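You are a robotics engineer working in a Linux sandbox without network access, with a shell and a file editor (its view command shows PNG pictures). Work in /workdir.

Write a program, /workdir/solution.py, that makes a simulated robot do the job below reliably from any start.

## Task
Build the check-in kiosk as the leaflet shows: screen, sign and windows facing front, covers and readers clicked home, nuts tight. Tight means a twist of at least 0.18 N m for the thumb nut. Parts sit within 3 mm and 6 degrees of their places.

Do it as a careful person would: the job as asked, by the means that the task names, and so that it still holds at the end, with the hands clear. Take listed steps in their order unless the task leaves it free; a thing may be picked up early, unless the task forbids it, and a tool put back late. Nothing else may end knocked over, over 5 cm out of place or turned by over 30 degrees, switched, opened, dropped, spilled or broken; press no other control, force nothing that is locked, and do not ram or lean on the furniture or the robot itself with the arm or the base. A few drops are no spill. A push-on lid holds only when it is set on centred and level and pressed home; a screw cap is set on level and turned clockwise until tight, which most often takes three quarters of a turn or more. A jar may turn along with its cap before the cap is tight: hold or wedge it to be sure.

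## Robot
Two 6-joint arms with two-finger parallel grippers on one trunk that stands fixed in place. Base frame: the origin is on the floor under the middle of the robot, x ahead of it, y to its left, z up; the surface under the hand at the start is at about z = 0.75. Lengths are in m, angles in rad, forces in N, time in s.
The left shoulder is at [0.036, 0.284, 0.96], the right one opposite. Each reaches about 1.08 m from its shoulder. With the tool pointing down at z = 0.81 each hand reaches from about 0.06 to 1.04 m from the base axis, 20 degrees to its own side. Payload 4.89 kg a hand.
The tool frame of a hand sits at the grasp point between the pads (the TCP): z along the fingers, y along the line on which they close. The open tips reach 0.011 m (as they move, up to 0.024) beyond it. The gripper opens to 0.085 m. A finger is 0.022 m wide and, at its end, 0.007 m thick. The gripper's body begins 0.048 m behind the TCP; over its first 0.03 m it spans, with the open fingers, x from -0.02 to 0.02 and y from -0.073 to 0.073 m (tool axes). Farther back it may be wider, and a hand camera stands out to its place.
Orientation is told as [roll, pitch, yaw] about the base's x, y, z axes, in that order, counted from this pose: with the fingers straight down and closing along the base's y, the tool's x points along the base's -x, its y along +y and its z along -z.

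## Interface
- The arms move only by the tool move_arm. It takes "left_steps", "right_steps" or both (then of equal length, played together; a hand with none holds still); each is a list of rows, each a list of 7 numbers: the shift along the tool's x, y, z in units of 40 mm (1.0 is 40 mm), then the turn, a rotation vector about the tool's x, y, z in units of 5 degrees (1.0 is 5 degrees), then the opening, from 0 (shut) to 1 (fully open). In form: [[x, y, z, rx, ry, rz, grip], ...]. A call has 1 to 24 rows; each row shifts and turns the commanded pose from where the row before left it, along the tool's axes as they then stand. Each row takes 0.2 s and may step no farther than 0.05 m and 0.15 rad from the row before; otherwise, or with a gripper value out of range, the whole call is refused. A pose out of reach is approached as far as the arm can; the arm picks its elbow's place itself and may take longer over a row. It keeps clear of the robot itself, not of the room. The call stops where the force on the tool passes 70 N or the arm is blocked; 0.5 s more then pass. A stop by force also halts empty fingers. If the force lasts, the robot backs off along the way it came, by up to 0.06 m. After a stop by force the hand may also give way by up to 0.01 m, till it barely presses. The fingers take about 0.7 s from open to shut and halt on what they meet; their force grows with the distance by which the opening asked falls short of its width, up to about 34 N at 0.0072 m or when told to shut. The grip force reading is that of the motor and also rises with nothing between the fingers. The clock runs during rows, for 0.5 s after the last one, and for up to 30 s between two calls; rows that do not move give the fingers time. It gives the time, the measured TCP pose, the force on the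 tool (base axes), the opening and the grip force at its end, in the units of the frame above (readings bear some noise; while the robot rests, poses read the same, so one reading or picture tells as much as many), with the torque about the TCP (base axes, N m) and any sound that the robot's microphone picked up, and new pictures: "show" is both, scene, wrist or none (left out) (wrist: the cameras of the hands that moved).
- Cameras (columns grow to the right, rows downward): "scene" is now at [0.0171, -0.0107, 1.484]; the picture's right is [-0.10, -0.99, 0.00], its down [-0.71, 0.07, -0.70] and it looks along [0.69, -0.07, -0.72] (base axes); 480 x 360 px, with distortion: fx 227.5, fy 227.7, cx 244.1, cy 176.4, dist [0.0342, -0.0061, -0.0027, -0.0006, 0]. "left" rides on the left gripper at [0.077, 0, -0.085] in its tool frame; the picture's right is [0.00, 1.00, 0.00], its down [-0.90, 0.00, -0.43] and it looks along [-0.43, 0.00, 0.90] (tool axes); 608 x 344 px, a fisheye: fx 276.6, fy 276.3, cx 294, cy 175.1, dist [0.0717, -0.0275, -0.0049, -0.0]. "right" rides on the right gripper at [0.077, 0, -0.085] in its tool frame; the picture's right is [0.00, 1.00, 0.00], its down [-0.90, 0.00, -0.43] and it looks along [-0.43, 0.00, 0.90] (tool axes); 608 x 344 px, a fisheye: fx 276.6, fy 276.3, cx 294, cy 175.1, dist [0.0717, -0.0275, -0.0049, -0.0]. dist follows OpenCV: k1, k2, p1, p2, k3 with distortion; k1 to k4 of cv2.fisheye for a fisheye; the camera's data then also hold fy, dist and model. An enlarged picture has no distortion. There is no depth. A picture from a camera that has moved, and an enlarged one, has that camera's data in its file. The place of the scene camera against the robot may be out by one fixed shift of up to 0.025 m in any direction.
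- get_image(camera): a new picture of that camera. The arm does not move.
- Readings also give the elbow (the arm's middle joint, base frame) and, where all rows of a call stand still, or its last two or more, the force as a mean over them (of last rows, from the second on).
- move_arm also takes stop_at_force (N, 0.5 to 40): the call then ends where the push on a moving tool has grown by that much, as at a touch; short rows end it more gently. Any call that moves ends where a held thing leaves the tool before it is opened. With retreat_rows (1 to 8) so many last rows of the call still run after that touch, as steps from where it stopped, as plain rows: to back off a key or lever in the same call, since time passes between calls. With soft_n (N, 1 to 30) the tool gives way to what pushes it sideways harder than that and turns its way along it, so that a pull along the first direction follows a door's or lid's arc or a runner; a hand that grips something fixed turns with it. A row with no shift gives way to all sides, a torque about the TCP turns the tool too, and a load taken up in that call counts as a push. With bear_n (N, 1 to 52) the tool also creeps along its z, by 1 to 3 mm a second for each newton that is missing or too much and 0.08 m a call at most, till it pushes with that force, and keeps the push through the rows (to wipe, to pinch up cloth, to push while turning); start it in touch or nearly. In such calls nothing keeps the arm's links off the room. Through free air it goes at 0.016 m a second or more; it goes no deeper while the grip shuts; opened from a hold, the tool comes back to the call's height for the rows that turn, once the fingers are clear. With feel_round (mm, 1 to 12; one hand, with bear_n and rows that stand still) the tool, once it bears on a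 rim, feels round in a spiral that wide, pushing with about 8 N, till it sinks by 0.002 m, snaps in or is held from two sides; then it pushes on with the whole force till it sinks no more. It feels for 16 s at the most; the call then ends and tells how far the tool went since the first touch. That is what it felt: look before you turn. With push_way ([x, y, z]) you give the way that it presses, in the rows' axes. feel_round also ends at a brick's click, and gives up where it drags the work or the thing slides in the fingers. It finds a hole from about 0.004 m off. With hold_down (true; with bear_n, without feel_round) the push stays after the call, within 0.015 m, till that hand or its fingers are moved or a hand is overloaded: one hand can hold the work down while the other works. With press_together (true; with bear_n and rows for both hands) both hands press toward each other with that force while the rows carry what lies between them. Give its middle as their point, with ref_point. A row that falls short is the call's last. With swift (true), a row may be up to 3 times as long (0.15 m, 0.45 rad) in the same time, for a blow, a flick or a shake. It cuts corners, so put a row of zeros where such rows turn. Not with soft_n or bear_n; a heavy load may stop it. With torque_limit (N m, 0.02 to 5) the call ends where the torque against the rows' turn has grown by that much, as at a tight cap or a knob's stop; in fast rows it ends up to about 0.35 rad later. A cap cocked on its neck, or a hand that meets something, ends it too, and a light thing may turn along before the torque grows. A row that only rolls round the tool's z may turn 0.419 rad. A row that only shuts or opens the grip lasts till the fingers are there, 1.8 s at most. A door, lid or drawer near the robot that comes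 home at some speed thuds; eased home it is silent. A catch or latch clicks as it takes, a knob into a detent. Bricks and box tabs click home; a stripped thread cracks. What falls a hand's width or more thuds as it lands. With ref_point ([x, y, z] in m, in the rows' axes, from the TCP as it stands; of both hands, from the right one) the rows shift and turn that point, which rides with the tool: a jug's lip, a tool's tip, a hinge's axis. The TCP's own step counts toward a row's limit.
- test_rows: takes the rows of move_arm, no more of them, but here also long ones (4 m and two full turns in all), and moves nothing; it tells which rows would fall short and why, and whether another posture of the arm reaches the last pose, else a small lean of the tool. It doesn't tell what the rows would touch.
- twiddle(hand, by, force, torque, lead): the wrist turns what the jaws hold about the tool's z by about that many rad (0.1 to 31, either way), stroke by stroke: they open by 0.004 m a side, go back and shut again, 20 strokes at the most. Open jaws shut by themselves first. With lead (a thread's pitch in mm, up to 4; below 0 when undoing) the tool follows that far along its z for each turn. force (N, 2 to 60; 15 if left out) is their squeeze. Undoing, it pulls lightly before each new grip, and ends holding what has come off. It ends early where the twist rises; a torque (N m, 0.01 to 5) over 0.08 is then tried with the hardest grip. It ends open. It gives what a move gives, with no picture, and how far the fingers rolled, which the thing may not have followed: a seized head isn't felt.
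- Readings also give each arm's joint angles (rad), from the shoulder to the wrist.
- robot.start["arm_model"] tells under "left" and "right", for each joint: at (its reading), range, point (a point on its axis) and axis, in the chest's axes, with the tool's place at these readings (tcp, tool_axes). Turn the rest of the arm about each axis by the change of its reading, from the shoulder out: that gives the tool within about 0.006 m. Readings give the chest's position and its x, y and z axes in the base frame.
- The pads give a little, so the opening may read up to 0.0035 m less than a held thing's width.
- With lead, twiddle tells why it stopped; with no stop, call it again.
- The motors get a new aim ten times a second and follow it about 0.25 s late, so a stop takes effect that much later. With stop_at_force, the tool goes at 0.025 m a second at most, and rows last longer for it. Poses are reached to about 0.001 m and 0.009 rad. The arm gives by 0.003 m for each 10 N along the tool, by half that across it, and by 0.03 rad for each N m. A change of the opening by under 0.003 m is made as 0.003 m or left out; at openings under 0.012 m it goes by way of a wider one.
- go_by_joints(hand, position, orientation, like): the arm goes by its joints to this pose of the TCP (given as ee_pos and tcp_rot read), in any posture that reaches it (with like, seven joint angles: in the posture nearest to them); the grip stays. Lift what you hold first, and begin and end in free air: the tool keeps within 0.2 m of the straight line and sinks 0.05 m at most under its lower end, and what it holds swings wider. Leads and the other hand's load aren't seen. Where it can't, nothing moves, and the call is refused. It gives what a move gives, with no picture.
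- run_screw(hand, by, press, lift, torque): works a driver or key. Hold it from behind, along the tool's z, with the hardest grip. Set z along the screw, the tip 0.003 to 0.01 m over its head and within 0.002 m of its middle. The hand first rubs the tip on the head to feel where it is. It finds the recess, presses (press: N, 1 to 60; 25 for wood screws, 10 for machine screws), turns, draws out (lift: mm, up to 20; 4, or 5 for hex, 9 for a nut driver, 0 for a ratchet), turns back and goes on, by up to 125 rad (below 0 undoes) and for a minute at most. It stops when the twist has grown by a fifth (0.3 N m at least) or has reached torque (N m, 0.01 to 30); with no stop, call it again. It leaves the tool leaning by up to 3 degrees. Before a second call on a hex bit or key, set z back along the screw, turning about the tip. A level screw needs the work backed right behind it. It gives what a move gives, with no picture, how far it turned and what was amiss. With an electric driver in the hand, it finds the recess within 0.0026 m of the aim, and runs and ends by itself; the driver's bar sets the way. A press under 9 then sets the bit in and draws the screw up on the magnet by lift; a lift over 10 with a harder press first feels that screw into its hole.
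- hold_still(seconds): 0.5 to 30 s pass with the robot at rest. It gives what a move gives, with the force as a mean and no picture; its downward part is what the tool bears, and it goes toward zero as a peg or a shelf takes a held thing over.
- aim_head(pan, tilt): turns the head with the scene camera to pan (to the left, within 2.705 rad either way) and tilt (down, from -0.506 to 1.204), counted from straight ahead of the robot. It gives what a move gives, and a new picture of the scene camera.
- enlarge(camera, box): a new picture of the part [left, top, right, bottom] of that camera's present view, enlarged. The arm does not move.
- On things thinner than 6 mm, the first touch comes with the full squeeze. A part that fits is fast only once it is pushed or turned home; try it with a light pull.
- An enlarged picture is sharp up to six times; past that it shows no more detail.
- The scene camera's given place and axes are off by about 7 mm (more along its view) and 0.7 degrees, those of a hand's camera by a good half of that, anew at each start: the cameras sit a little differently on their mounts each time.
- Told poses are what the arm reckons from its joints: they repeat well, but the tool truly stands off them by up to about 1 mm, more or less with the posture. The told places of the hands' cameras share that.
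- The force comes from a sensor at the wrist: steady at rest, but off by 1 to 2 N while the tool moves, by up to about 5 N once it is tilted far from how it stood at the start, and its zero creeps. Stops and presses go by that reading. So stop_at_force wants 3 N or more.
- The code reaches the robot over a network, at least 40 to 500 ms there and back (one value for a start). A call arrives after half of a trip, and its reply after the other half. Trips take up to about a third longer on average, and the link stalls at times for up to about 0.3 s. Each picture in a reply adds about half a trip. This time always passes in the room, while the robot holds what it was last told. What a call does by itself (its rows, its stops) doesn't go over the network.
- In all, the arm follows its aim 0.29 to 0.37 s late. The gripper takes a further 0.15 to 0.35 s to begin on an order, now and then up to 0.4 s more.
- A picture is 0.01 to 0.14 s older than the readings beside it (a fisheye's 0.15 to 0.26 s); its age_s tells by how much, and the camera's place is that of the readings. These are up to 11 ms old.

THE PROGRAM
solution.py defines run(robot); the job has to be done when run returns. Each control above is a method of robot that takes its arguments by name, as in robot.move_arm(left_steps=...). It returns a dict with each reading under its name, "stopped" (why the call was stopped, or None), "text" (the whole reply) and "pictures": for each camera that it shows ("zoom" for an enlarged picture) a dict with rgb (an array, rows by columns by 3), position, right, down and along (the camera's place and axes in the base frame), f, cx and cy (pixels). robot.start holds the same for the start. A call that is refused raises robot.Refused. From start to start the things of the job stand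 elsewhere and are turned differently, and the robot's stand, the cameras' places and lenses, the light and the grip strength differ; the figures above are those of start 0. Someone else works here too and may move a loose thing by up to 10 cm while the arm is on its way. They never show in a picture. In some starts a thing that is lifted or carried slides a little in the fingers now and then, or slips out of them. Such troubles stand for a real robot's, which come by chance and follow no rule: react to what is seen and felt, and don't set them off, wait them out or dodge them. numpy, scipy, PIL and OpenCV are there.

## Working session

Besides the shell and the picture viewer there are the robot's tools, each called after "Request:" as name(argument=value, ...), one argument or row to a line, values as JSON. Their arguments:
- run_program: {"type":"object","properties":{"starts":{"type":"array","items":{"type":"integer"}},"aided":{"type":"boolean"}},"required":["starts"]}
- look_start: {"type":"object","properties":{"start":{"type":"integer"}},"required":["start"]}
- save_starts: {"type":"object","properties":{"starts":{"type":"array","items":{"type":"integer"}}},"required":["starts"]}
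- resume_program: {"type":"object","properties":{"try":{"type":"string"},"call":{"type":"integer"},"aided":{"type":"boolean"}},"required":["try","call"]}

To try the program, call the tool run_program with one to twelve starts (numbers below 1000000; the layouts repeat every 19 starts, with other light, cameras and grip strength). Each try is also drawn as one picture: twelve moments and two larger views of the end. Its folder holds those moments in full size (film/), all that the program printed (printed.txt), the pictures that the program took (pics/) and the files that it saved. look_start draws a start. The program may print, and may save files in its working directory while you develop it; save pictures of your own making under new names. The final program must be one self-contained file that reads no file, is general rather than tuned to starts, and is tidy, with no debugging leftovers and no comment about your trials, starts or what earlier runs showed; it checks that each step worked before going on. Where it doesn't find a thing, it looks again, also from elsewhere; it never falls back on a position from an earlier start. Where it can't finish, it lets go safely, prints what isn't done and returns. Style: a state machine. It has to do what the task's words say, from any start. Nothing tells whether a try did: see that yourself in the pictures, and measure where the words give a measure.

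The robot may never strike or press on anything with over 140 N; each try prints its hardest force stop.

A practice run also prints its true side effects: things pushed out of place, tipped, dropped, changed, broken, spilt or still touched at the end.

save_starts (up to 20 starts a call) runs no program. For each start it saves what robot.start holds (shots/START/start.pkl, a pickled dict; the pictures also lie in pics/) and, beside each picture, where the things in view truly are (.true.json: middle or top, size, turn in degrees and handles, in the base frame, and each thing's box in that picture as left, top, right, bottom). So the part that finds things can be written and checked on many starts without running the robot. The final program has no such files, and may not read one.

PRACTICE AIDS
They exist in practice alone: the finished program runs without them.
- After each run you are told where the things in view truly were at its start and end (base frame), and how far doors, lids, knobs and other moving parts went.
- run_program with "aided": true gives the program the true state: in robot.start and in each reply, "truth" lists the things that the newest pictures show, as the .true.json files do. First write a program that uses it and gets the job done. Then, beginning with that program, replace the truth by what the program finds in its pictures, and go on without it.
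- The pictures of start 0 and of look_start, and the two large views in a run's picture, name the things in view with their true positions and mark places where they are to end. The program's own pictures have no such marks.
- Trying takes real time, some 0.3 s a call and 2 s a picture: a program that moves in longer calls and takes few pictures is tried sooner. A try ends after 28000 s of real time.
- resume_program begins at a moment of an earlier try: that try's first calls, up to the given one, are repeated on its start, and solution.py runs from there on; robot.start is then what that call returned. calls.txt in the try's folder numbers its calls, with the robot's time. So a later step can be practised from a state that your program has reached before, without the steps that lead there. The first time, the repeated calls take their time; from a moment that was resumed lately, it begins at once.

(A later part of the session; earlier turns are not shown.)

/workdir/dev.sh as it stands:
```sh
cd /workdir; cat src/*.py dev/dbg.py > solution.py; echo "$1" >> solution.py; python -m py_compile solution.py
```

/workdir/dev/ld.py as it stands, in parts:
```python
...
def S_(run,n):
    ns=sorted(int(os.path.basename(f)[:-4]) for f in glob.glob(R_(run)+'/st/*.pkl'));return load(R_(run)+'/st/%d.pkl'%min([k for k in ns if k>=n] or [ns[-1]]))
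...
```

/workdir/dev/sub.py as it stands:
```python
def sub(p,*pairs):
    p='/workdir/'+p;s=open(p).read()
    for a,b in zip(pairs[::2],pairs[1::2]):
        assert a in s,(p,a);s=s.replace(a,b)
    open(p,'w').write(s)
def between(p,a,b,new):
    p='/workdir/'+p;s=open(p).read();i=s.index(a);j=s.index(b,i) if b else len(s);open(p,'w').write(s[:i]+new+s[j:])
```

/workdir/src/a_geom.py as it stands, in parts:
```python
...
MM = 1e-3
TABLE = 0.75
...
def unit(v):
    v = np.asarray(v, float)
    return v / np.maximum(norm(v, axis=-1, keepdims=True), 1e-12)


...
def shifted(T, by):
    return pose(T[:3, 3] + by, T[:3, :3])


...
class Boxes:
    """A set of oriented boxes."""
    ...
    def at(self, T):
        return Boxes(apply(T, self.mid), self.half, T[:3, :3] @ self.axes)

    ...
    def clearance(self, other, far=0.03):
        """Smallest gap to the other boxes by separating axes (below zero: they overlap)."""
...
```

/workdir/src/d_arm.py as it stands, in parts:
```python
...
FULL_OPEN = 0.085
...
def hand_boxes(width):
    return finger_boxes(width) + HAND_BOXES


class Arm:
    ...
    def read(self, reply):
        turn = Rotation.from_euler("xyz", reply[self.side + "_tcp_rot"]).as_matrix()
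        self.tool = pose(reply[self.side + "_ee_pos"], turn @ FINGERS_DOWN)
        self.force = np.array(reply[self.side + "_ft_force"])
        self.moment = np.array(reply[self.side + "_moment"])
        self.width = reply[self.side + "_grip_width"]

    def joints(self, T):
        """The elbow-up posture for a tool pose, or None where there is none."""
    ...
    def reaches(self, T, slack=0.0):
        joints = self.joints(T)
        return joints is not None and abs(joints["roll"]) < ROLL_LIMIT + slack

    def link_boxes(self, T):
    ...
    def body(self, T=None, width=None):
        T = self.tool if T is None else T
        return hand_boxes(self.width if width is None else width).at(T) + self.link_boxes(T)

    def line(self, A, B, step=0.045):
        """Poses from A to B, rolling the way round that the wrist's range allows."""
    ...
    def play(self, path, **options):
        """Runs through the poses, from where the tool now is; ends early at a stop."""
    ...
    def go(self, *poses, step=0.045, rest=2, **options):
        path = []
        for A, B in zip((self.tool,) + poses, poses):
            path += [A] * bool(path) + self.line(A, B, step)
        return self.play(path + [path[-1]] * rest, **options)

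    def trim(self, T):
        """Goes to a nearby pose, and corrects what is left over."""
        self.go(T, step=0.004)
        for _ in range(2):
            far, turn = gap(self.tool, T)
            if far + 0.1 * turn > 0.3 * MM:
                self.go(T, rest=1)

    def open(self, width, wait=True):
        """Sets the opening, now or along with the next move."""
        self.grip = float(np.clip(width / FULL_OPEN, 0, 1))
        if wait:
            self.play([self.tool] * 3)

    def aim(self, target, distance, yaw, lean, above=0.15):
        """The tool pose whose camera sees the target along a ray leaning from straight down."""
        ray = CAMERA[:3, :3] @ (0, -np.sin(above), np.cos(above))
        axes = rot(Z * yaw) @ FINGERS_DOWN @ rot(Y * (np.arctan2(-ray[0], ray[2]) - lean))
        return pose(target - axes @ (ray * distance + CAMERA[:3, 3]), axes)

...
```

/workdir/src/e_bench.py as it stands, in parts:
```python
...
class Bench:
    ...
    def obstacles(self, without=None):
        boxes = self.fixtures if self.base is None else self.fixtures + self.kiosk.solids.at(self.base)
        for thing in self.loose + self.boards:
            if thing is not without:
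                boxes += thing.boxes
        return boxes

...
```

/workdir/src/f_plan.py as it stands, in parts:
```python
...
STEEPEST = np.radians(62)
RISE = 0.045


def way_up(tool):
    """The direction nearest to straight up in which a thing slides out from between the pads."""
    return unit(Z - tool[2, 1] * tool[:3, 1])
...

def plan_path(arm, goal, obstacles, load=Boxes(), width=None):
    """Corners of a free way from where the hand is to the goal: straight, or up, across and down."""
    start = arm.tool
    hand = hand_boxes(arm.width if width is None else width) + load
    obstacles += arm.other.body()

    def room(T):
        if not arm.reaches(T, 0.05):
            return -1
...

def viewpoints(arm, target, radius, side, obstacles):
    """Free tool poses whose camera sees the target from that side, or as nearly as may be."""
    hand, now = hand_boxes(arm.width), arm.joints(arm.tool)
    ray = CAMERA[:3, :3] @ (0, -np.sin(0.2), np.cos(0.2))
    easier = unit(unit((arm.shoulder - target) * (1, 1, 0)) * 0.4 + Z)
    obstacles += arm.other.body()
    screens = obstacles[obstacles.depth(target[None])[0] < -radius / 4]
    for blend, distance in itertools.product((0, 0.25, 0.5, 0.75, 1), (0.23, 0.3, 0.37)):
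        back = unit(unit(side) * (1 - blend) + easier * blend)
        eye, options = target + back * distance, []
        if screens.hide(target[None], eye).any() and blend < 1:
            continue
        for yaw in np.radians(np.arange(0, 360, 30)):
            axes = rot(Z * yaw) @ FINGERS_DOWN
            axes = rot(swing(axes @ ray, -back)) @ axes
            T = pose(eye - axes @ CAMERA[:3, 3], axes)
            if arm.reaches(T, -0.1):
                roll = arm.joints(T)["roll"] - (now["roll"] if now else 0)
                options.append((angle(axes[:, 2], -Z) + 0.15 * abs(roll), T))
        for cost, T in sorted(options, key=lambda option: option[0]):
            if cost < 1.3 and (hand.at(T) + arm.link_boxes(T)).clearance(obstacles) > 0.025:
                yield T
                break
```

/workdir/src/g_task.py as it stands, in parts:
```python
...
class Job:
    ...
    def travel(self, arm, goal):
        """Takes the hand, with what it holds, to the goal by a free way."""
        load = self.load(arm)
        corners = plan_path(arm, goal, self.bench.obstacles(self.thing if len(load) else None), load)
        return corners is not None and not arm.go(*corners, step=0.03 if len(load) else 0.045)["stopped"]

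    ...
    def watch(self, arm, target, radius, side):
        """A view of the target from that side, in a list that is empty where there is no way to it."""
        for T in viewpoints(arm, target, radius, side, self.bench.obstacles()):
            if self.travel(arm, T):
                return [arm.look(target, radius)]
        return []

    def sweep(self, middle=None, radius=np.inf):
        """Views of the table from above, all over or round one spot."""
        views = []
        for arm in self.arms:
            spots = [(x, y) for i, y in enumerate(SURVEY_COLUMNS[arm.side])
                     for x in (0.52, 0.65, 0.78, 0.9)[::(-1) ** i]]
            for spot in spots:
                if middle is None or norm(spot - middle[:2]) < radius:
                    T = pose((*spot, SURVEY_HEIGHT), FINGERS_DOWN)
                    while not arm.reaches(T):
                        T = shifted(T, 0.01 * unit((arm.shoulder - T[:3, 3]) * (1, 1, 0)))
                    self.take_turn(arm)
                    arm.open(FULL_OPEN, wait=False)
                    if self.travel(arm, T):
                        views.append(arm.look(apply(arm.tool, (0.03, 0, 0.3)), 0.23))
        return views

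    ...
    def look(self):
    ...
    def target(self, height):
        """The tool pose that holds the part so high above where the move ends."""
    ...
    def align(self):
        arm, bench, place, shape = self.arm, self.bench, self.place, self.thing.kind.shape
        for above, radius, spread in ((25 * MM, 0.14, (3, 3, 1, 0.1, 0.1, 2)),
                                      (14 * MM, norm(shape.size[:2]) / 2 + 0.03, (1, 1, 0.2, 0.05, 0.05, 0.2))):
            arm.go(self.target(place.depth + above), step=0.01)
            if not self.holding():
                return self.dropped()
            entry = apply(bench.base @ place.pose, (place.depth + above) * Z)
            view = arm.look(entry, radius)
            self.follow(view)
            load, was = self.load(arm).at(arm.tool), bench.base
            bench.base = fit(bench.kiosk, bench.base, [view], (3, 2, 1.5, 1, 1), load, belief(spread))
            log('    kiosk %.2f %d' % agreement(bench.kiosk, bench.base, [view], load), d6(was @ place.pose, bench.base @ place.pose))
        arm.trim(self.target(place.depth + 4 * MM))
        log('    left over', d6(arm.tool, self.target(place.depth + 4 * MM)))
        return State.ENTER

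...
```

View /workdir/start0/pics/000_scene.png

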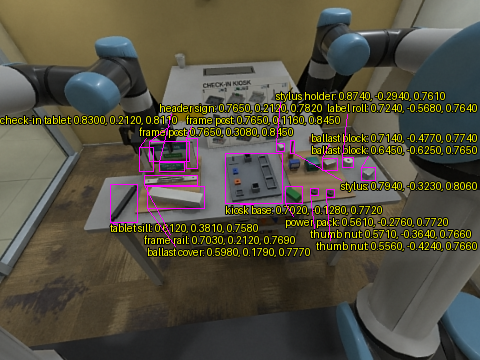

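```bash
cd /workdir; ls runs; ls runs/015_start1 | head -20; cat dev/lib.py; cat show.py dev/sub.py; tail -60 runs/015_start1/log.txt
```

```text
002_start0
003_start1
004_start1
005_start1
006_start1
006_start15
008_start0
008_start1
008_start11
008_start12
008_start15
008_start16
008_start18
008_start2
008_start3
008_start4
008_start7
008_start9
009_start1
010_start1
011_start1
012_start1
013_start1
014_start1
015_start1
016_start1
017_start1
calls.txt
film
film.png
log.txt
pics
printed.txt
solution.py
st
texts.txt
vw
import sys,pickle,glob,os,time; sys.path.insert(0,'/workdir/dev')
from tools import save,ortho
from collections import defaultdict
for f in sorted(glob.glob('/workdir/src/*.py')): exec(compile(open(f).read(),f,'exec'))
np.set_printoptions(precision=3,suppress=True,linewidth=200)
def draw(v,items,gain=1.3,size=None):
    im=np.clip(v.rgb*float(gain),0,255).astype('u1')
    for k,(shape,T) in enumerate(items):
        pts,_,_=shape.outline(apply(inv(T),v.pose[:3,3]));P=apply(T,pts);P=P[v.shows(P)]
        for u in v.project(P)[0]: cv2.circle(im,tuple(np.round(u*8).astype(int)),9,[(0,255,0),(255,0,255),(0,255,255)][k%3],-1,cv2.LINE_AA,3)
    return im if size is None else cv2.resize(im,(size,size),interpolation=cv2.INTER_AREA)
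def drawboxes(im,v,B,col=(255,255,0)):
    C=B.corners().reshape(-1,8,3)
    for c in C:
        u=v.project(c)[0]
        for i in range(8):
            for b in(1,2,4):
                if not i&b: cv2.line(im,tuple(np.round(u[i]).astype(int)),tuple(np.round(u[i|b]).astype(int)),col,1,cv2.LINE_AA)
    return im
def loadviews(f):
    d=pickle.load(open(f,'rb'));M={'left':Camera(),'right':Camera()};V=defaultdict(list)
    for p in d['views']:
        fb=finger_boxes(p['w']);fb.half+=.002
        v=View(p,p['tool'],M[p['side']],fb.at(p['tool']));v.p=p;v.side=p['side'];V[p['tag']].append(v)
    return V,M,d['truth']
def loadall(st):
    V,M,truth=loadviews(f'runs/008_start{st}/pics.pkl');cal=pickle.load(open(f'runs/008_start{st}/cal.pkl','rb'))
    for s in M: M[s].mount,M[s].plate,B=cal[s]
    return V,M,truth,loadbench(st)
KINDS={k.name:k for k in LOOSE_KINDS+tuple(b[0] for b in BOARDS)}
def loadbench(st):
    d=pickle.load(open(f'runs/008_start{st}/bench.pkl','rb'));b=Bench();b.base=d['base'];b.fixtures=Boxes(*d['fix'])
    b.loose=[Thing(KINDS[n],T) for n,T in d['loose']];b.boards=[Thing(KINDS[n],T) for n,T in d['boards']]
    return b
def crop(v,p,r,size=150,items=()):
    u,d=v.project(p[None]);k=size/(2*r*v.f/d[0]);A=np.array([[k,0,size/2-k*u[0,0]],[0,k,size/2-k*u[0,1]]])
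    im=cv2.warpAffine(np.clip(v.rgb*1.3,0,255).astype('u1'),A,(size,size),flags=cv2.INTER_CUBIC if k>1 else cv2.INTER_LINEAR)
    for j,(shape,T) in enumerate(items):
        pts,_,_=shape.outline(apply(inv(T),v.pose[:3,3]));P=apply(T,pts);P=P[v.shows(P)]
        for q in v.project(P)[0]: cv2.circle(im,tuple(np.round((A[:,:2]@q+A[:,2])*8).astype(int)),7,[(0,255,0),(255,0,255)][j%2],-1,cv2.LINE_AA,3)
    return im
def face(v,T,y,ex,ez,res=.25,grid=10):
    gx,gz=np.meshgrid(np.arange(ex[0],ex[1],res),np.arange(ez[1],ez[0],-res));P=apply(T,np.stack([gx,0*gx+y,gz],-1)*MM);u,_=v.project(P)
    im=cv2.remap(np.clip(v.rgb*1.6,0,255).astype('u1'),u[...,0].astype('f4'),u[...,1].astype('f4'),cv2.INTER_CUBIC)
    for x in range(-200,200,grid):
        k=int((x-ex[0])/res)
        if 0<=k<im.shape[1]: im[::4,k]=(255,255,0)
        k=int((ez[1]-x)/res)
        if 0<=k<im.shape[0]: im[k,::4]=(255,255,0);cv2.putText(im,str(x),(0,k),0,.35,(255,255,0))
    return im
def dims(shape,items,reaches=(2,1.5,1.5,1,1),fix=(),weight=None):
    """items: [(T, views, others)] ; fits each pose and the shared face places"""
    import copy;shape=copy.deepcopy(shape)
    c,al,n1,n2,r,ow=shape._columns();corner=c+(n1+n2)*r[:,None];keys={};cols=np.full((len(c),3),-1);dirs=np.tile(np.eye(3),(len(c),1,1))
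    for i in range(len(c)):
        mark=(n1[i]==n2[i]).all() and n1[i].any()
        rod=not n1[i].any() or np.abs(al[i]).max()<0.9999 or (np.abs(n2[i]).max()<0.9999)
        if rod: continue
        for k in range(3):
            if abs(al[i,k])<0.01: cols[i,k]=keys.setdefault((int(ow[i]),'m' if mark else 'b','xyz'[k],round(corner[i,k]*1e3,2)),len(keys))
    Ts=[T for T,_,_ in items];m=6*len(Ts);n=m+len(keys);x=np.zeros(n)
    for reach in reaches:
        H=np.zeros((n,n));g=np.zeros(n)
        for j,(_,views,others) in enumerate(items):
            T=Ts[j]
            for v,pts,nrm,found,st,idx in matches(shape,T,views,reach*MM,others):
                P=apply(T,pts);e,way=v.misses(P,nrm,found);J=np.zeros((len(e),n));J[:,6*j:6*j+3]=way;J[:,6*j+3:6*j+6]=np.cross(P-T[:3,3],way);wl=way@T[:3,:3]
                for k in range(3):
                    ok=cols[idx,k]>=0;J[np.flatnonzero(ok),m+cols[idx,k][ok]]=wl[ok,k]
                w=st/(1+(e/(0.3*reach*MM))**2)**2/(0.1*MM+.3*v.project(P)[1]/v.f)**2;H+=J.T@(J*w[:,None]);g+=J.T@(w*e)
        pr=np.r_[np.ones(m),np.full(len(keys),1/(1*MM)**2)]
        for k,i in keys.items():
            if k in fix: pr[m+i]=1e14
        g[m:]-=pr[m:]*x[m:];d=np.linalg.solve(H+np.diag(pr),g);x+=d
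        Ts=[pose(T[:3,3]+d[6*j:6*j+3],rot(d[6*j+3:6*j+6])@T[:3,:3]) for j,T in enumerate(Ts)]
        for k in range(3):
            ok=cols[:,k]>=0;shape.samples[ok,k]+=d[m+cols[ok,k]]
    out=defaultdict(list)
    for k,i in sorted(keys.items()):
        if H[m+i,m+i]>3/(0.3*MM)**2: out[k[:2]].append('%s %g>%.2f'%(k[2],k[3],k[3]+x[m+i]*1e3))
    for k,v in out.items(): print('  ',k[0],k[1],' | '.join(v))
    return Ts
def closeups():
    V=defaultdict(list);MR,ML=pickle.load(open('dev/mounts1.pkl','rb'));NOM=pose([0.077,0,-0.0837],CAMERA[:3,:3]);c=Camera();c.mount=NOM@MR;l=Camera();l.mount=NOM@ML
    for p in pickle.load(open('runs/005_start1/pics.pkl','rb')):
        V[p['tag']].append(View(p,p['tool'],l if p['tag'] in('lboard','post','postfoot','sill','rail','sign','lbase') else c,finger_boxes(p['w']).at(p['tool'])))
    return V
class Mock:
    def __init__(s,st): s.start=pickle.load(open(f'shots/{int(st)%19}/start.pkl','rb'))
def mockarms(st):
    r=Mock(st);R=Arm(r,'right');L=Arm(r,'left');R.other=L;L.other=R;R.tool=R.parked;L.tool=L.parked;return [R,L]
exec(open('/workdir/dev/ld.py').read())
a=sys.argv[1:];show(a[0],int(a[1]),int(a[2]),*map(int,a[3:]))
def sub(p,*pairs):
    p='/workdir/'+p;s=open(p).read()
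    for a,b in zip(pairs[::2],pairs[1::2]):
        assert a in s,(p,a);s=s.replace(a,b)
    open(p,'w').write(s)
def between(p,a,b,new):
    p='/workdir/'+p;s=open(p).read();i=s.index(a);j=s.index(b,i) if b else len(s);open(p,'w').write(s[:i]+new+s[j:])
457 NEXT ==== orange reader t=0 real=0 cpu=0
457 LOOK [-0.9  0.1 -0.1] [-9.3 90.  -1.8]
466 PLAN right cost 2.8 w 30 tilt 45 45 final False
466 APPROACH [0.  0.  0.1] [-0.  -0.   0.1]
469 GRASP 
473 CARRY 
    follow 0.82 0.82 [-0.4 -0.2 -0.4] [-0.   0.4  0. ] [-2.4  0.5 14.7] [-0.   7.4  0.1]
    #477 move stop_at_force=3 h=0.8 F=[0.3 0.8 2.2] M=[ 0.   -0.13  0.09] w=30.0 stopped in row 9 (right hand): TOUCH's line, as far along as 
474 LAY_DOWN 
    481 MOVED ticket scanner [0.549, -0.336, 0.785] from [0.551, -0.337, 0.83]
479 LOOK [-0.9  0.4 -0.3] [-0.2 -0.1 -0.9]
485 PLAN right cost 0.4 w 30 tilt 7 7 final True
485 APPROACH [ 0.1 -0.2 -0.1] [-0.   0.  -0.1]
488 GRASP 
492 CARRY 
    495 OFF orange reader [-1.2 -0.5  2.3] tilt 0/1
    follow 0.79 0.84 [-0.2 -0.1  0.3] [-0.  -0.1  0. ] [-1.8 -0.1  1.3] [-0.1 -1.1  0.1]
    kiosk 0.69 484 [0.9 0.4 0.4] [ 0.1 -0.1  0. ]
    follow 0.78 0.83 [-0.6 -0.  -0.1] [-0.1 -0.4  0. ] [-1.6  0.   0.2] [-0.1 -1.9  0. ]
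    kiosk 0.57 144 [-0.2 -0.5 -0.1] [ 0.  -0.  -0.1]
    left over [ 0.  -0.5  0.3] [-0.1 -0.   0.4]
493 ALIGN  held [-0.8 -0.1  0.2] [-0.1 -0.6  0. ] base [ 0.7 -0.1  0.4] [ 0.1 -0.1 -0. ]
    #501 move  h=6.7 F=[-1.1 -0.5 -0.7] M=[ 0.11 -0.14  0.03] w=30.0  
500 ENTER 
    #502 move stop_at_force=8 h=2.6 F=[-0.5 -0.5  0. ] M=[ 0.08 -0.05  0.03] w=30.0  
    #503 move bear_n=34 h=0.5 F=[-9.5 -3.5 33.6] M=[-0.1  -0.02 -0.04] w=30.0  snap
501 PRESS 
503 RELEASE 
    check 0.86 153 [ 0.5 -0.1 -0.3] [ 0.2 -0.6 -0.1] at goal 0.79
505 CHECK 
506 NEXT ==== blue reader t=1457 real=63 cpu=10
506 LOOK [0. 0. 0.] [0. 0. 0.]
506 SEARCH 
512 SEARCH 
520 SEARCH 
528 SEARCH 
536 SEARCH 
544 SEARCH 
552 SEARCH 
552 GIVE_UP 
```

```bash
cd /workdir; cat > /tmp/p.py <<'EOF'
exec(open('/workdir/dev/sub.py').read())
between('src/f_plan.py','def plan_path(','def viewpoints(','''def plan_path(arm, goal, obstacles, load):
    """Corners of a free way from where the hand is to the goal: out of the crowd, across, and in."""
    hand = hand_boxes(arm.width) + load
    obstacles += arm.other.body()

    def room(T):
        return (hand.at(T) + arm.link_boxes(T)).clearance(obstacles) if arm.reaches(T, 0.05) else -1

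    def way_out(T):
        corners, last = [T], None
        for _ in range(25):
            if room(T) > MARGIN and hand.at(T).corners()[:, 2].min() > LOW_THINGS:
                break
            way = max(WAYS_OUT, key=lambda way: room(shifted(T, way)) + 0.25 * way[2])
            T = shifted(T, way)
            corners, last = corners[:len(corners) - (way is last)] + [T], way
        return corners

    def raised(T, height, inward):
        T = shifted(T, Z * (height - T[2, 3]))
        toward = unit((arm.shoulder - T[:3, 3]) * (1, 1, 0))
        for pull in np.arange(inward, 0.25, 0.01):
            if arm.reaches(shifted(T, toward * pull)):
                break
        return shifted(T, toward * pull)

    out, back = way_out(arm.tool), way_out(goal)[::-1]
    start, end = out[-1], back[0]
    heights = np.arange(max(start[2, 3], end[2, 3]), 1.24, 0.025)
    routes = [[]] + [[raised(start, height, 0), raised(end, height, 0)] for height in heights]
    routes += [[raised(start, height, 0), raised(start, height, inward), raised(end, height, inward),
                raised(end, height, 0)] for inward in (0.06, 0.14) for height in heights]
    for margin, route in itertools.product((0.8 * MARGIN, 0.3 * MARGIN), routes):
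        legs = (arm.line(A, B, 0.015) for A, B in zip([start] + route, route + [end]))
        if all(room(T) > margin for leg in legs for T in leg):
            return out[1:] + route + back
    return None


''')
sub('src/f_plan.py','RISE = 0.045\n','''RISE = 0.045
MARGIN = 0.025
LOW_THINGS = TABLE + 0.075
WAYS_OUT = [0.008 * unit(way) for way in itertools.product((0, -1, 1), (0, -1, 1), (1, 0)) if any(way)]
''',"hand, now = hand_boxes(arm.width), arm.joints(arm.tool)","hand, now = hand_boxes(FULL_OPEN), arm.joints(arm.tool)")
between('src/d_arm.py','    def trim(','    def aim(','''    def open(self, width):
        """Sets the opening, unless it is so already."""
        grip = float(np.clip(width / FULL_OPEN, 0, 1))
        if grip != self.grip:
            self.grip = grip
            self.play([self.tool] * 3)

''')
sub('src/g_task.py','''            if self.travel(arm, T):
                return [arm.look(target, radius)]''','''            if self.travel(arm, T):
                arm.open(FULL_OPEN)
                return [arm.look(target, radius)]''',
'''                    arm.open(FULL_OPEN, wait=False)
                    if self.travel(arm, T):
''','''                    if self.travel(arm, T):
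                        arm.open(FULL_OPEN)
''','''        arm.open(FULL_OPEN, wait=False)
''','',"arm.trim(self.target(place.depth + 4 * MM))","arm.go(self.target(place.depth + 4 * MM), step=0.004)")
EOF
python /tmp/p.py; ./dev.sh 'RESUME=("015_start1",506)'; cat > /tmp/t.py <<'EOF'
exec(open('/workdir/dev/ld.py').read())
job,st=S_(15,506);arm=job.arms[0]
t=time.time();c=plan_path(arm,arm.parked,job.bench.obstacles(),Boxes());print(time.time()-t,arm.tool[:3,3],[T[:3,3] for T in c])
EOF
OMP_NUM_THREADS=1 python /tmp/t.py
```

```text
0.1351931095123291 [0.63 0.03 0.83] [array([0.63, 0.03, 0.86]), array([0.62, 0.05, 0.87]), array([ 0.36, -0.56,  1.12])]
```

Request:
resume_program(
  try="015_start1",
  call=506,
  aided=true,
)

```text
start 1: the program ran to its end; ended at 1650 s after 79 calls; force stops 0; side effects: none; picture: runs/018_start1/film.png
truly, at the start (base frame, m): kiosk base middle [0.702, 0.069, 0.772], turned -95.0 degrees; ballast block middle [0.523, -0.026, 0.765], turned 16.0 degrees; ballast block middle [0.632, -0.41, 0.769], turned 46.0 degrees; power pack middle [0.478, -0.299, 0.765], turned 73.0 degrees; frame post middle [0.715, 0.458, 0.845], turned -90.0 degrees; frame post middle [0.715, 0.266, 0.845], turned -90.0 degrees; tablet sill middle [0.6, 0.362, 0.767], turned -90.0 degrees; check-in tablet middle [0.78, 0.362, 0.811], turned -90.0 degrees; frame rail middle [0.653, 0.362, 0.769], turned -90.0 degrees; header sign middle [0.715, 0.362, 0.782], turned -90.0 degrees; label roll middle [0.51, -0.101, 0.764], turned -46.0 degrees; stylus holder middle [0.72, -0.113, 0.77], turned -18.0 degrees; stylus middle [0.767, -0.187, 0.806], turned -90.0 degrees; ballast cover middle [0.535, 0.362, 0.777], turned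 -90.0 degrees; thumb nut middle [0.543, -0.222, 0.766], turned -90.0 degrees; thumb nut middle [0.543, -0.302, 0.766], turned -90.0 degrees
truly, at the end (base frame, m): kiosk base middle [0.702, 0.069, 0.772], turned -95.0 degrees; frame post middle [0.695, -0.022, 0.85], turned 85.0 degrees; frame post middle [0.71, 0.161, 0.85], turned -95.0 degrees; tablet sill middle [0.702, 0.069, 0.8], turned 85.0 degrees; check-in tablet middle [0.702, 0.069, 0.86], turned -94.0 degrees; frame rail middle [0.703, 0.069, 0.924], turned 86.0 degrees; header sign middle [0.702, 0.07, 0.949], turned -95.0 degrees; label roll middle [0.643, 0.168, 0.783], turned -80.0 degrees; stylus holder middle [0.628, -0.025, 0.784], turned -95.0 degrees; stylus middle [0.628, -0.024, 0.815], turned 37.0 degrees; ballast cover middle [0.77, 0.064, 0.782], turned 85.0 degrees; thumb nut middle [0.71, 0.161, 0.933], turned -164.0 degrees; thumb nut middle [0.695, -0.022, 0.933], turned 117.0 degrees; printer cover middle [0.644, 0.168, 0.784], turned -94.0 degrees; card reader middle [0.638, 0.097, 0.788], turned -94.0 degrees; ticket scanner middle [0.633, 0.033, 0.791], turned -95.0 degrees
['', '584  FI']
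['524 OFF blue reader [ 1.2 -0.7 -0.5] tilt 0/2']
END t=1650 real=91 cpu=11
```

View /workdir/runs/018_start1/film.png

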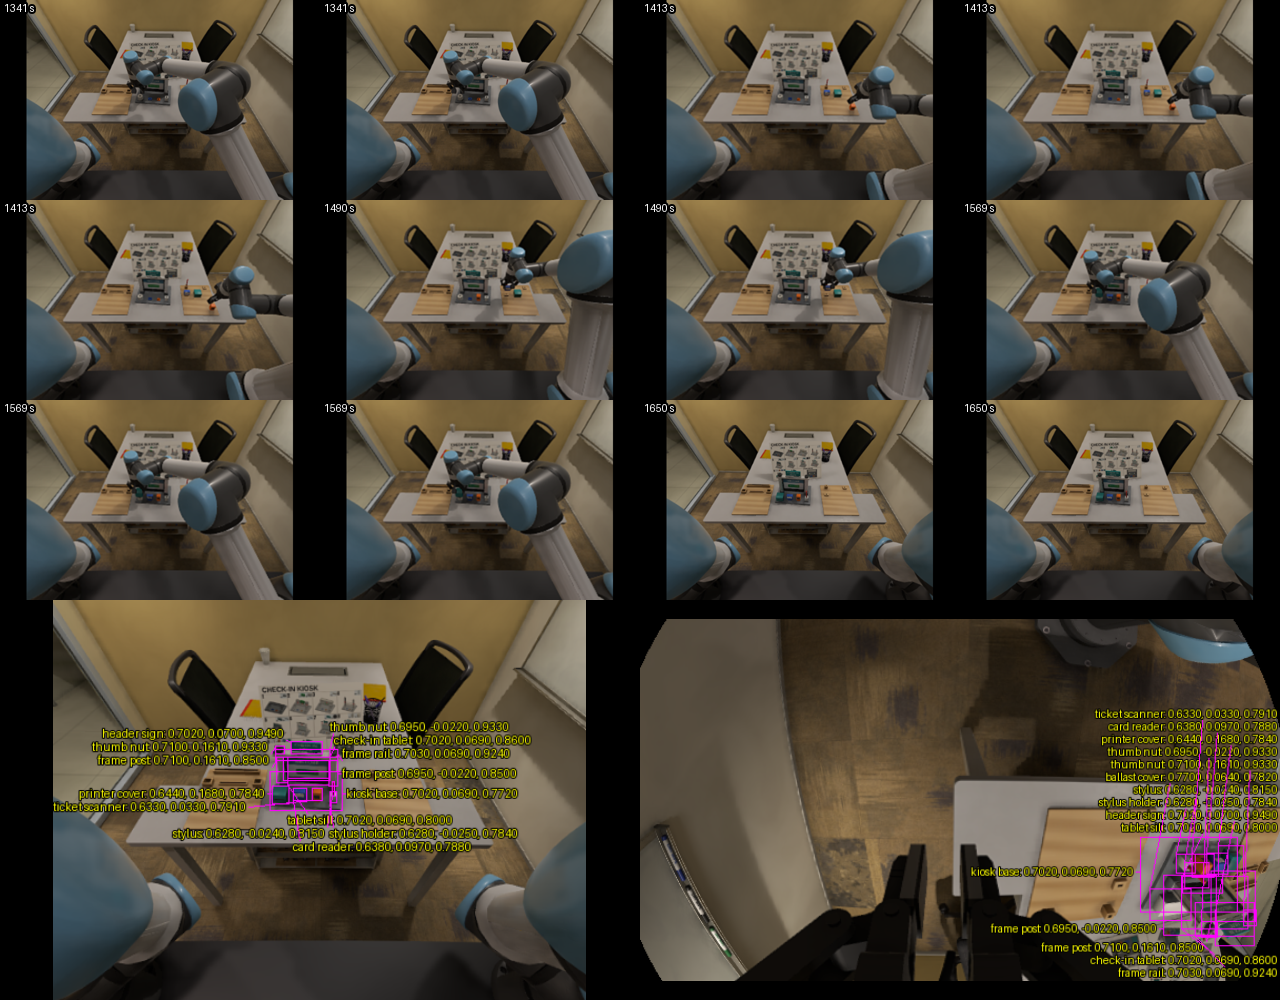

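```bash
cd /workdir; cat runs/018_start1/log.txt | cut -c1-170; cat runs/018_start1/printed.txt | tail -5
```

```text
506 NEXT ==== blue reader t=0 real=0 cpu=0
506 LOOK [-0.4 -0.5 -2.4] [-0.4  1.   0.2]
511 PLAN right cost 0.5 w 44 tilt 7 7 final True
511 APPROACH [ 0.1  0.1 -0.1] [ 0.  -0.   0.2]
514 GRASP 
518 CARRY 
    follow 0.36 0.81 [-0.1 -0.2 -0.2] [-0.  0. -0.] [-1.4  0.3  0.6] [-0.   2.2  0.1]
    kiosk 0.67 501 [-0.4  0.  -0.4] [ 0.1 -0.1  0.1]
    524 OFF blue reader [ 1.2 -0.7 -0.5] tilt 0/2
    follow 0.80 0.80 [-0.2  0.   0.3] [-0.1  0.1  0.2] [-0.3  0.   0.5] [-0.1  0.1  0.2]
    kiosk 0.70 162 [ 0.1 -0.1  0.2] [0.  0.  0.1]
    left over [0.5 0.2 0.8] [-0.   0.1  0.4]
520 ALIGN  held [-1.5  0.3  0.9] [-0.1  2.3  0.3] base [-0.1  0.1 -0.1] [ 0.1 -0.1  0.2]
    #526 move  h=7.9 F=[ 0.1 -0.7  1.6] M=[ 0.15 -0.09  0.04] w=44.1  
525 ENTER 
    #527 move stop_at_force=8 h=1.3 F=[ 0.6 -0.2 -0.4] M=[ 0.16 -0.25  0.03] w=44.1  
    #528 move bear_n=34 h=-2.8 F=[-0.8 -6.2 32. ] M=[-0.14 -0.14  0.  ] w=44.1  snap
526 PRESS 
528 RELEASE 
    check 0.70 176 [ 0.1 -0.1  0.3] [-0.3  0.6 -0.4] at goal 0.64
530 CHECK 
531 NEXT ==== printer cover t=1517 real=27 cpu=4
531 LOOK [-0.  -0.2 -0.3] [ 0.3 -0.1 -0.4]
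539 PLAN right cost 0.5 w 51 tilt 7 7 final True
539 APPROACH [-0. -0. -0.] [0. 0. 0.]
542 GRASP 
546 CARRY 
    follow 0.81 0.83 [-0.  -0.2 -0.3] [-0.1  0.1  0.1] [ 0.5 -0.3 -0.8] [-0.1  0.8  0. ]
    kiosk 0.66 503 [-0.1 -0.3 -0.3] [-0. -0.  0.]
    follow 0.87 0.88 [ 0.2  0.  -0.1] [-0.1 -0.1  0.1] [ 0.2  0.  -0.2] [-0.1 -0.   0.1]
    kiosk 0.68 180 [-0.3  0.2  0.1] [ 0.  -0.   0.1]
    left over [ 0.   0.3 -0.4] [0.  0.1 0.4]
548 ALIGN  held [ 0.1 -0.2 -0.4] [-0.2  0.1  0.2] base [-0.1  0.  -0.2] [-0.  -0.   0.1]
    #554 move  h=29.6 F=[-0.4 -1.1  0. ] M=[ 0.16 -0.03  0.04] w=50.7  
553 ENTER 
    #555 move stop_at_force=8 h=1.4 F=[-0.4 -0.9 -0.1] M=[ 0.12 -0.03  0.03] w=50.7  
    #556 move bear_n=34 h=-1.7 F=[-8.4 -8.7 31.5] M=[-0.05 -0.06  0.02] w=50.7  snap
554 PRESS 
556 RELEASE 
    check 0.89 210 [-0.   0.3 -0.3] [-0.1  0.2  0.4] at goal 0.81
558 CHECK 
559 NEXT ==== stylus t=1585 real=60 cpu=10
559 LOOK [-0.2  0.6 -0.5] [ 0.2 -0.2 39.5]
564 PLAN right cost 0.7 w 9 tilt 7 7 final True
564 APPROACH [ 0.1 -0.4 -0.2] [-0. -0. 12.]
567 GRASP 
571 CARRY 
    follow 0.68 0.67 [ 0.  -0.1 -0. ] [0.  0.1 0. ] [-9.5 -0.5 10.5] [ 0.1 -5.6  0. ]
    kiosk 0.71 415 [0.1 1.1 0.1] [-0.1 -0.  -0.2]
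    follow 0.62 0.50 [ 0.4 -0.1  0.1] [-0.   0.2 -0. ] [ 2.   0.4 -2.4] [ -0.  -10.3  -0. ]
    kiosk 0.56 100 [-0.8 -0.1  0.2] [-0.   0.  -0.1]
    left over [-0.2  0.1 -0.2] [-0.  -0.   0.1]
573 ALIGN  held [ 0.4 -0.2  0.1] [-0.   0.3 -0. ] base [-0.2  0.7  0. ] [-0.1  0.  -0.3]
    #579 move  h=34.0 F=[-0.3 -0.7  0.6] M=[ 0.07 -0.03  0.03] w=9.0  
578 ENTER 
    #580 move stop_at_force=8 h=2.1 F=[-1.4 -5.6  3. ] M=[-0.1  -0.04  0.05] w=9.0  
    #581 move bear_n=4 h=0.2 F=[-2.2 -4.6  3.9] M=[-0.23 -0.09  0.05] w=9.0  
579 PRESS 
581 RELEASE 
    check 0.46 52 [0.2 0.4 0.2] [ 0.6 -0.4  0.1] at goal 0.27
583 CHECK 
584 NEXT 
584 FINISH 
['', '584  FI']
['524 OFF blue reader [ 1.2 -0.7 -0.5] tilt 0/2']
END t=1650 real=91 cpu=11
```

```bash
cd /workdir; ./dev.sh ''
```

```text
(no output)
```

Request:
run_program(
  starts=[0,2,3,7],
  aided=true,
)

```text
start 0: the program ran to its end; ended at 1881 s after 735 calls; force stops 0; side effects: none; picture: runs/019_start0/film.png
truly, at the start (base frame, m): kiosk base middle [0.702, -0.128, 0.772], turned -177.0 degrees; ballast block middle [0.645, -0.625, 0.765], turned -55.0 degrees; ballast block middle [0.714, -0.477, 0.774], turned 105.0 degrees; power pack middle [0.561, -0.276, 0.772], turned 31.0 degrees; frame post middle [0.765, 0.308, 0.845], turned -90.0 degrees; frame post middle [0.765, 0.116, 0.845], turned -90.0 degrees; tablet sill middle [0.612, 0.381, 0.758], turned 163.0 degrees; check-in tablet middle [0.83, 0.212, 0.811], turned -90.0 degrees; frame rail middle [0.703, 0.212, 0.769], turned -90.0 degrees; header sign middle [0.765, 0.212, 0.782], turned -90.0 degrees; label roll middle [0.724, -0.568, 0.764], turned 51.0 degrees; stylus holder middle [0.874, -0.294, 0.761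], turned -165.0 degrees; stylus middle [0.794, -0.323, 0.806], turned -88.0 degrees; ballast cover middle [0.598, 0.179, 0.777], turned -107.0 degrees; thumb nut middle [0.571, -0.364, 0.766], turned -88.0 degrees; thumb nut middle [0.556, -0.424, 0.766], turned -116.0 degrees
truly, at the end (base frame, m): kiosk base middle [0.702, -0.128, 0.772], turned -177.0 degrees; ballast block middle [0.637, -0.2, 0.779], turned 3.0 degrees; ballast block middle [0.776, -0.192, 0.779], turned -177.0 degrees; power pack middle [0.707, -0.196, 0.779], turned 3.0 degrees; frame post middle [0.611, -0.133, 0.85], turned -178.0 degrees; frame post middle [0.794, -0.123, 0.85], turned -177.0 degrees; tablet sill middle [0.702, -0.128, 0.8], turned 3.0 degrees; check-in tablet middle [0.703, -0.128, 0.86], turned -177.0 degrees; frame rail middle [0.703, -0.129, 0.924], turned 3.0 degrees; header sign middle [0.702, -0.129, 0.949], turned -177.0 degrees; label roll middle [0.793, -0.058, 0.783], turned -12.0 degrees; stylus holder middle [0.599, -0.067, 0.784], turned -87.0 degrees; stylus middle [0.6, -0.068, 0.815], turned -12.0 degrees; ballast cover middle [0.718, -0.195, 0.797], turned -177.0 degrees; thumb nut middle [0.794, -0.123, 0.933], turned -9.0 degrees; thumb nut middle [0.611, -0.133, 0.933], turned 81.0 degrees
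['SU CA ', '521 stylus holder LO PL AP GR CA LA LO PL AP GR CA AL EN AL EN PR RE CH ', '733  FI']
['116 MOVED power pack [0.544, -0.241, 0.764] from [0.561, -0.276, 0.772]', '144 OFF power pack [-0.4  0.3  1. ] tilt 0/179', '146 OFF power pack [0.4 0.5 0.6] tilt 0/179', '219 OFF ballast cover [ 1.  -0.9  3.4] tilt 0/1', '221 OFF ballast cover [-9.4 -0.8 -0.5] tilt 0/0', '276 OFF post [ 2.1 -0.6 -1. ] tilt 0/1', '298 MOVED tablet sill [0.617, 0.385, 0.758] from [0.612, 0.381, 0.758]', '409 MOVED thumb nut [0.567, -0.346, 0.772] from [0.556, -0.424, 0.766]', '448 MOVED thumb nut [0.602, 0.139, 0.766] from [0.556, -0.424, 0.766]', '463 OFF thumb nut [ 1.2 -0.7 -0.3] tilt 0/2', '549 MOVED stylus holder [0.576, -0.359, 0.77] from [0.578, -0.359, 0.815]']
END t=1880 real=1200 cpu=186

start 2: the program ran to its end; ended at 1783 s after 626 calls; force stops 0; side effects: none; picture: runs/019_start2/film.png
truly, at the start (base frame, m): kiosk base middle [0.74, -0.025, 0.772], turned 178.0 degrees; ballast block middle [0.595, -0.483, 0.765], turned -115.0 degrees; ballast block middle [0.557, -0.146, 0.765], turned -51.0 degrees; power pack middle [0.715, -0.52, 0.765], turned 134.0 degrees; frame post middle [0.763, 0.37, 0.845], turned -90.0 degrees; frame post middle [0.764, 0.179, 0.845], turned -90.0 degrees; tablet sill middle [0.648, 0.274, 0.767], turned -90.0 degrees; check-in tablet middle [0.828, 0.275, 0.811], turned -90.0 degrees; frame rail middle [0.702, 0.274, 0.769], turned -90.0 degrees; header sign middle [0.763, 0.275, 0.782], turned -90.0 degrees; label roll middle [0.645, -0.172, 0.764], turned 16.0 degrees; stylus holder middle [0.853, -0.275, 0.779], turned -123.0 degrees; stylus middle [0.817, -0.237, 0.806], turned -90.0 degrees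; ballast cover middle [0.583, 0.274, 0.777], turned -90.0 degrees; thumb nut middle [0.593, -0.272, 0.766], turned -90.0 degrees; thumb nut middle [0.587, -0.346, 0.766], turned 77.0 degrees
truly, at the end (base frame, m): kiosk base middle [0.74, -0.025, 0.772], turned 178.0 degrees; ballast block middle [0.668, -0.092, 0.779], turned 178.0 degrees; ballast block middle [0.808, -0.095, 0.779], turned -1.0 degrees; power pack middle [0.738, -0.094, 0.779], turned 179.0 degrees; frame post middle [0.648, -0.023, 0.85], turned 177.0 degrees; frame post middle [0.832, -0.028, 0.85], turned -3.0 degrees; tablet sill middle [0.739, -0.025, 0.8], turned -2.0 degrees; check-in tablet middle [0.74, -0.025, 0.86], turned 179.0 degrees; frame rail middle [0.741, -0.025, 0.924], turned -1.0 degrees; header sign middle [0.741, -0.025, 0.949], turned 179.0 degrees; label roll middle [0.835, 0.037, 0.783], turned -9.0 degrees; stylus holder middle [0.642, 0.044, 0.784], turned 178.0 degrees; stylus middle [0.643, 0.043, 0.815], turned -36.0 degrees; ballast cover middle [0.738, -0.093, 0.782], turned -2.0 degrees; thumb nut middle [0.832, -0.028, 0.933], turned -72.0 degrees; thumb nut middle [0.648, -0.023, 0.933], turned 33.0 degrees
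['SU CA ', '624  FI']
['141 OFF ballast block [ 0.6 -0.8  7.2] tilt 0/1', '143 OFF ballast block [ 1.7  0.3 -2.2] tilt 0/2', '238 OFF post [-0.6  0.3  2.8] tilt 0/0', '240 OFF post [-0.7  0.4  3. ] tilt 0/0', '263 OFF sill [-0.7 -0.3  2.3] tilt 0/0', '265 OFF sill [-0.4  0.3  2.7] tilt 0/0', '376 OFF thumb nut [-0.1 -0.9 -0.9] tilt 0/2', '378 OFF thumb nut [ 0.6 -0.6 -0.3] tilt 0/2', '429 OFF sign [-0.6 -0.2  3.9] tilt 0/0', '431 OFF sign [-0.5 -0.2  4.2] tilt 0/0']
END t=1782 real=1067 cpu=139

start 3: the program ran to its end; ended at 1020 s after 631 calls; force stops 0; side effects: none; picture: runs/019_start3/film.png
truly, at the start (base frame, m): kiosk base middle [0.742, -0.027, 0.772], turned -100.0 degrees; ballast block middle [0.632, -0.503, 0.765], turned -80.0 degrees; ballast block middle [0.739, -0.384, 0.774], turned -21.0 degrees; power pack middle [0.53, -0.223, 0.765], turned 84.0 degrees; frame post middle [0.765, 0.408, 0.845], turned -90.0 degrees; frame post middle [0.765, 0.216, 0.845], turned -90.0 degrees; tablet sill middle [0.524, 0.209, 0.758], turned 92.0 degrees; check-in tablet middle [0.83, 0.312, 0.811], turned -90.0 degrees; frame rail middle [0.703, 0.312, 0.769], turned -90.0 degrees; header sign middle [0.765, 0.312, 0.782], turned -90.0 degrees; label roll middle [0.576, -0.084, 0.764], turned 43.0 degrees; stylus holder middle [0.894, -0.375, 0.77], turned 157.0 degrees; stylus middle [0.817, -0.237, 0.806], turned -90.0 degrees; ballast cover middle [0.585, 0.312, 0.777], turned -90.0 degrees; thumb nut middle [0.61, -0.274, 0.766], turned -171.0 degrees; thumb nut middle [0.593, -0.352, 0.766], turned -90.0 degrees
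truly, at the end (base frame, m): kiosk base middle [0.742, -0.027, 0.772], turned -100.0 degrees; ballast block middle [0.797, -0.108, 0.779], turned 81.0 degrees; ballast block middle [0.821, 0.03, 0.779], turned 80.0 degrees; power pack middle [0.809, -0.038, 0.779], turned 80.0 degrees; frame post middle [0.714, -0.011, 0.85], turned 112.0 degrees; frame post middle [0.758, 0.064, 0.85], turned -101.0 degrees; tablet sill middle [0.524, 0.209, 0.758], turned 92.0 degrees; check-in tablet middle [0.83, 0.312, 0.811], turned -90.0 degrees; frame rail middle [0.703, 0.312, 0.769], turned -90.0 degrees; header sign middle [0.765, 0.312, 0.782], turned -90.0 degrees; label roll middle [0.576, -0.084, 0.764], turned 43.0 degrees; stylus holder middle [0.894, -0.375, 0.77], turned 157.0 degrees; stylus middle [0.817, -0.237, 0.806], turned -90.0 degrees; ballast cover middle [0.809, -0.038, 0.782], turned 80.0 degrees; thumb nut middle [0.61, -0.274, 0.766], turned -171.0 degrees; thumb nut middle [0.593, -0.352, 0.766], turned -90.0 degrees
Not done: post, sill, tablet, rail, thumb nut, thumb nut, sign, stylus holder, label roll, orange reader, blue reader, printer cover, stylus
['SU CA ', '259 post LO PL AP GR CA SE SE SE SE SE SE SE GI']
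['117 MOVED power pack [0.53, -0.204, 0.765] from [0.53, -0.223, 0.765]', '201 OFF ballast block [ 1.6 -0.3 -1.5] tilt 0/0', '277 MOVED frame post [0.714, -0.011, 0.85] from [0.758, 0.064, 0.85]']
END t=1019 real=672 cpu=158

start 7: the program ran to its end; ended at 1617 s after 612 calls; force stops 0; side effects: none; picture: runs/019_start7/film.png
truly, at the start (base frame, m): kiosk base middle [0.612, -0.09, 0.772], turned -154.0 degrees; ballast block middle [0.431, -0.36, 0.77], turned 30.0 degrees; ballast block middle [0.615, -0.268, 0.765], turned 180.0 degrees; power pack middle [0.42, -0.522, 0.764], turned 81.0 degrees; frame post middle [0.67, 0.297, 0.845], turned -91.0 degrees; frame post middle [0.667, 0.106, 0.845], turned -91.0 degrees; tablet sill middle [0.554, 0.203, 0.767], turned -91.0 degrees; check-in tablet middle [0.734, 0.201, 0.811], turned -91.0 degrees; frame rail middle [0.607, 0.202, 0.769], turned -91.0 degrees; header sign middle [0.669, 0.201, 0.782], turned -91.0 degrees; label roll middle [0.561, -0.59, 0.764], turned 88.0 degrees; stylus holder middle [0.714, -0.449, 0.779], turned -130.0 degrees; stylus middle [0.717, -0.337, 0.806], turned -90.0 degrees; ballast cover middle [0.489, 0.204, 0.777], turned -91.0 degrees; thumb nut middle [0.5, -0.385, 0.766], turned -136.0 degrees; thumb nut middle [0.513, -0.453, 0.766], turned -172.0 degrees
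truly, at the end (base frame, m): kiosk base middle [0.612, -0.09, 0.772], turned -154.0 degrees; ballast block middle [0.579, -0.181, 0.779], turned 26.0 degrees; ballast block middle [0.705, -0.12, 0.779], turned -154.0 degrees; power pack middle [0.642, -0.15, 0.779], turned 26.0 degrees; frame post middle [0.529, -0.13, 0.85], turned -155.0 degrees; frame post middle [0.694, -0.049, 0.85], turned 26.0 degrees; tablet sill middle [0.612, -0.09, 0.8], turned 26.0 degrees; check-in tablet middle [0.612, -0.09, 0.86], turned -154.0 degrees; frame rail middle [0.613, -0.09, 0.924], turned 26.0 degrees; header sign middle [0.613, -0.09, 0.949], turned -154.0 degrees; label roll middle [0.667, 0.01, 0.783], turned 48.0 degrees; stylus holder middle [0.493, -0.074, 0.784], turned -154.0 degrees; stylus middle [0.495, -0.074, 0.815], turned 8.0 degrees; ballast cover middle [0.642, -0.151, 0.782], turned 26.0 degrees; thumb nut middle [0.694, -0.049, 0.933], turned 59.0 degrees; thumb nut middle [0.529, -0.13, 0.933], turned -163.0 degrees
['SU CA ', '611  FI']
['117 OFF power pack [0.8 0.1 1. ] tilt 0/180', '119 OFF power pack [ 0.4 -0.4  1.2] tilt 0/180', '213 OFF post [-2.2  0.8 -1.5] tilt 0/1', '264 OFF sill [-1.1  0.  -4.8] tilt 0/2', '288 OFF tablet [-2.7  0.4 -0.6] tilt 0/0', '290 OFF tablet [-2.5  0.5 -0.8] tilt 0/0', '314 OFF rail [-0.2  0.4 -2.4] tilt 0/0', '471 OFF label roll [ 3.2  0.3 -0.4] tilt 0/1', '473 OFF label roll [-1.8  0.3  1.8] tilt 0/0']
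END t=1616 real=997 cpu=129
```

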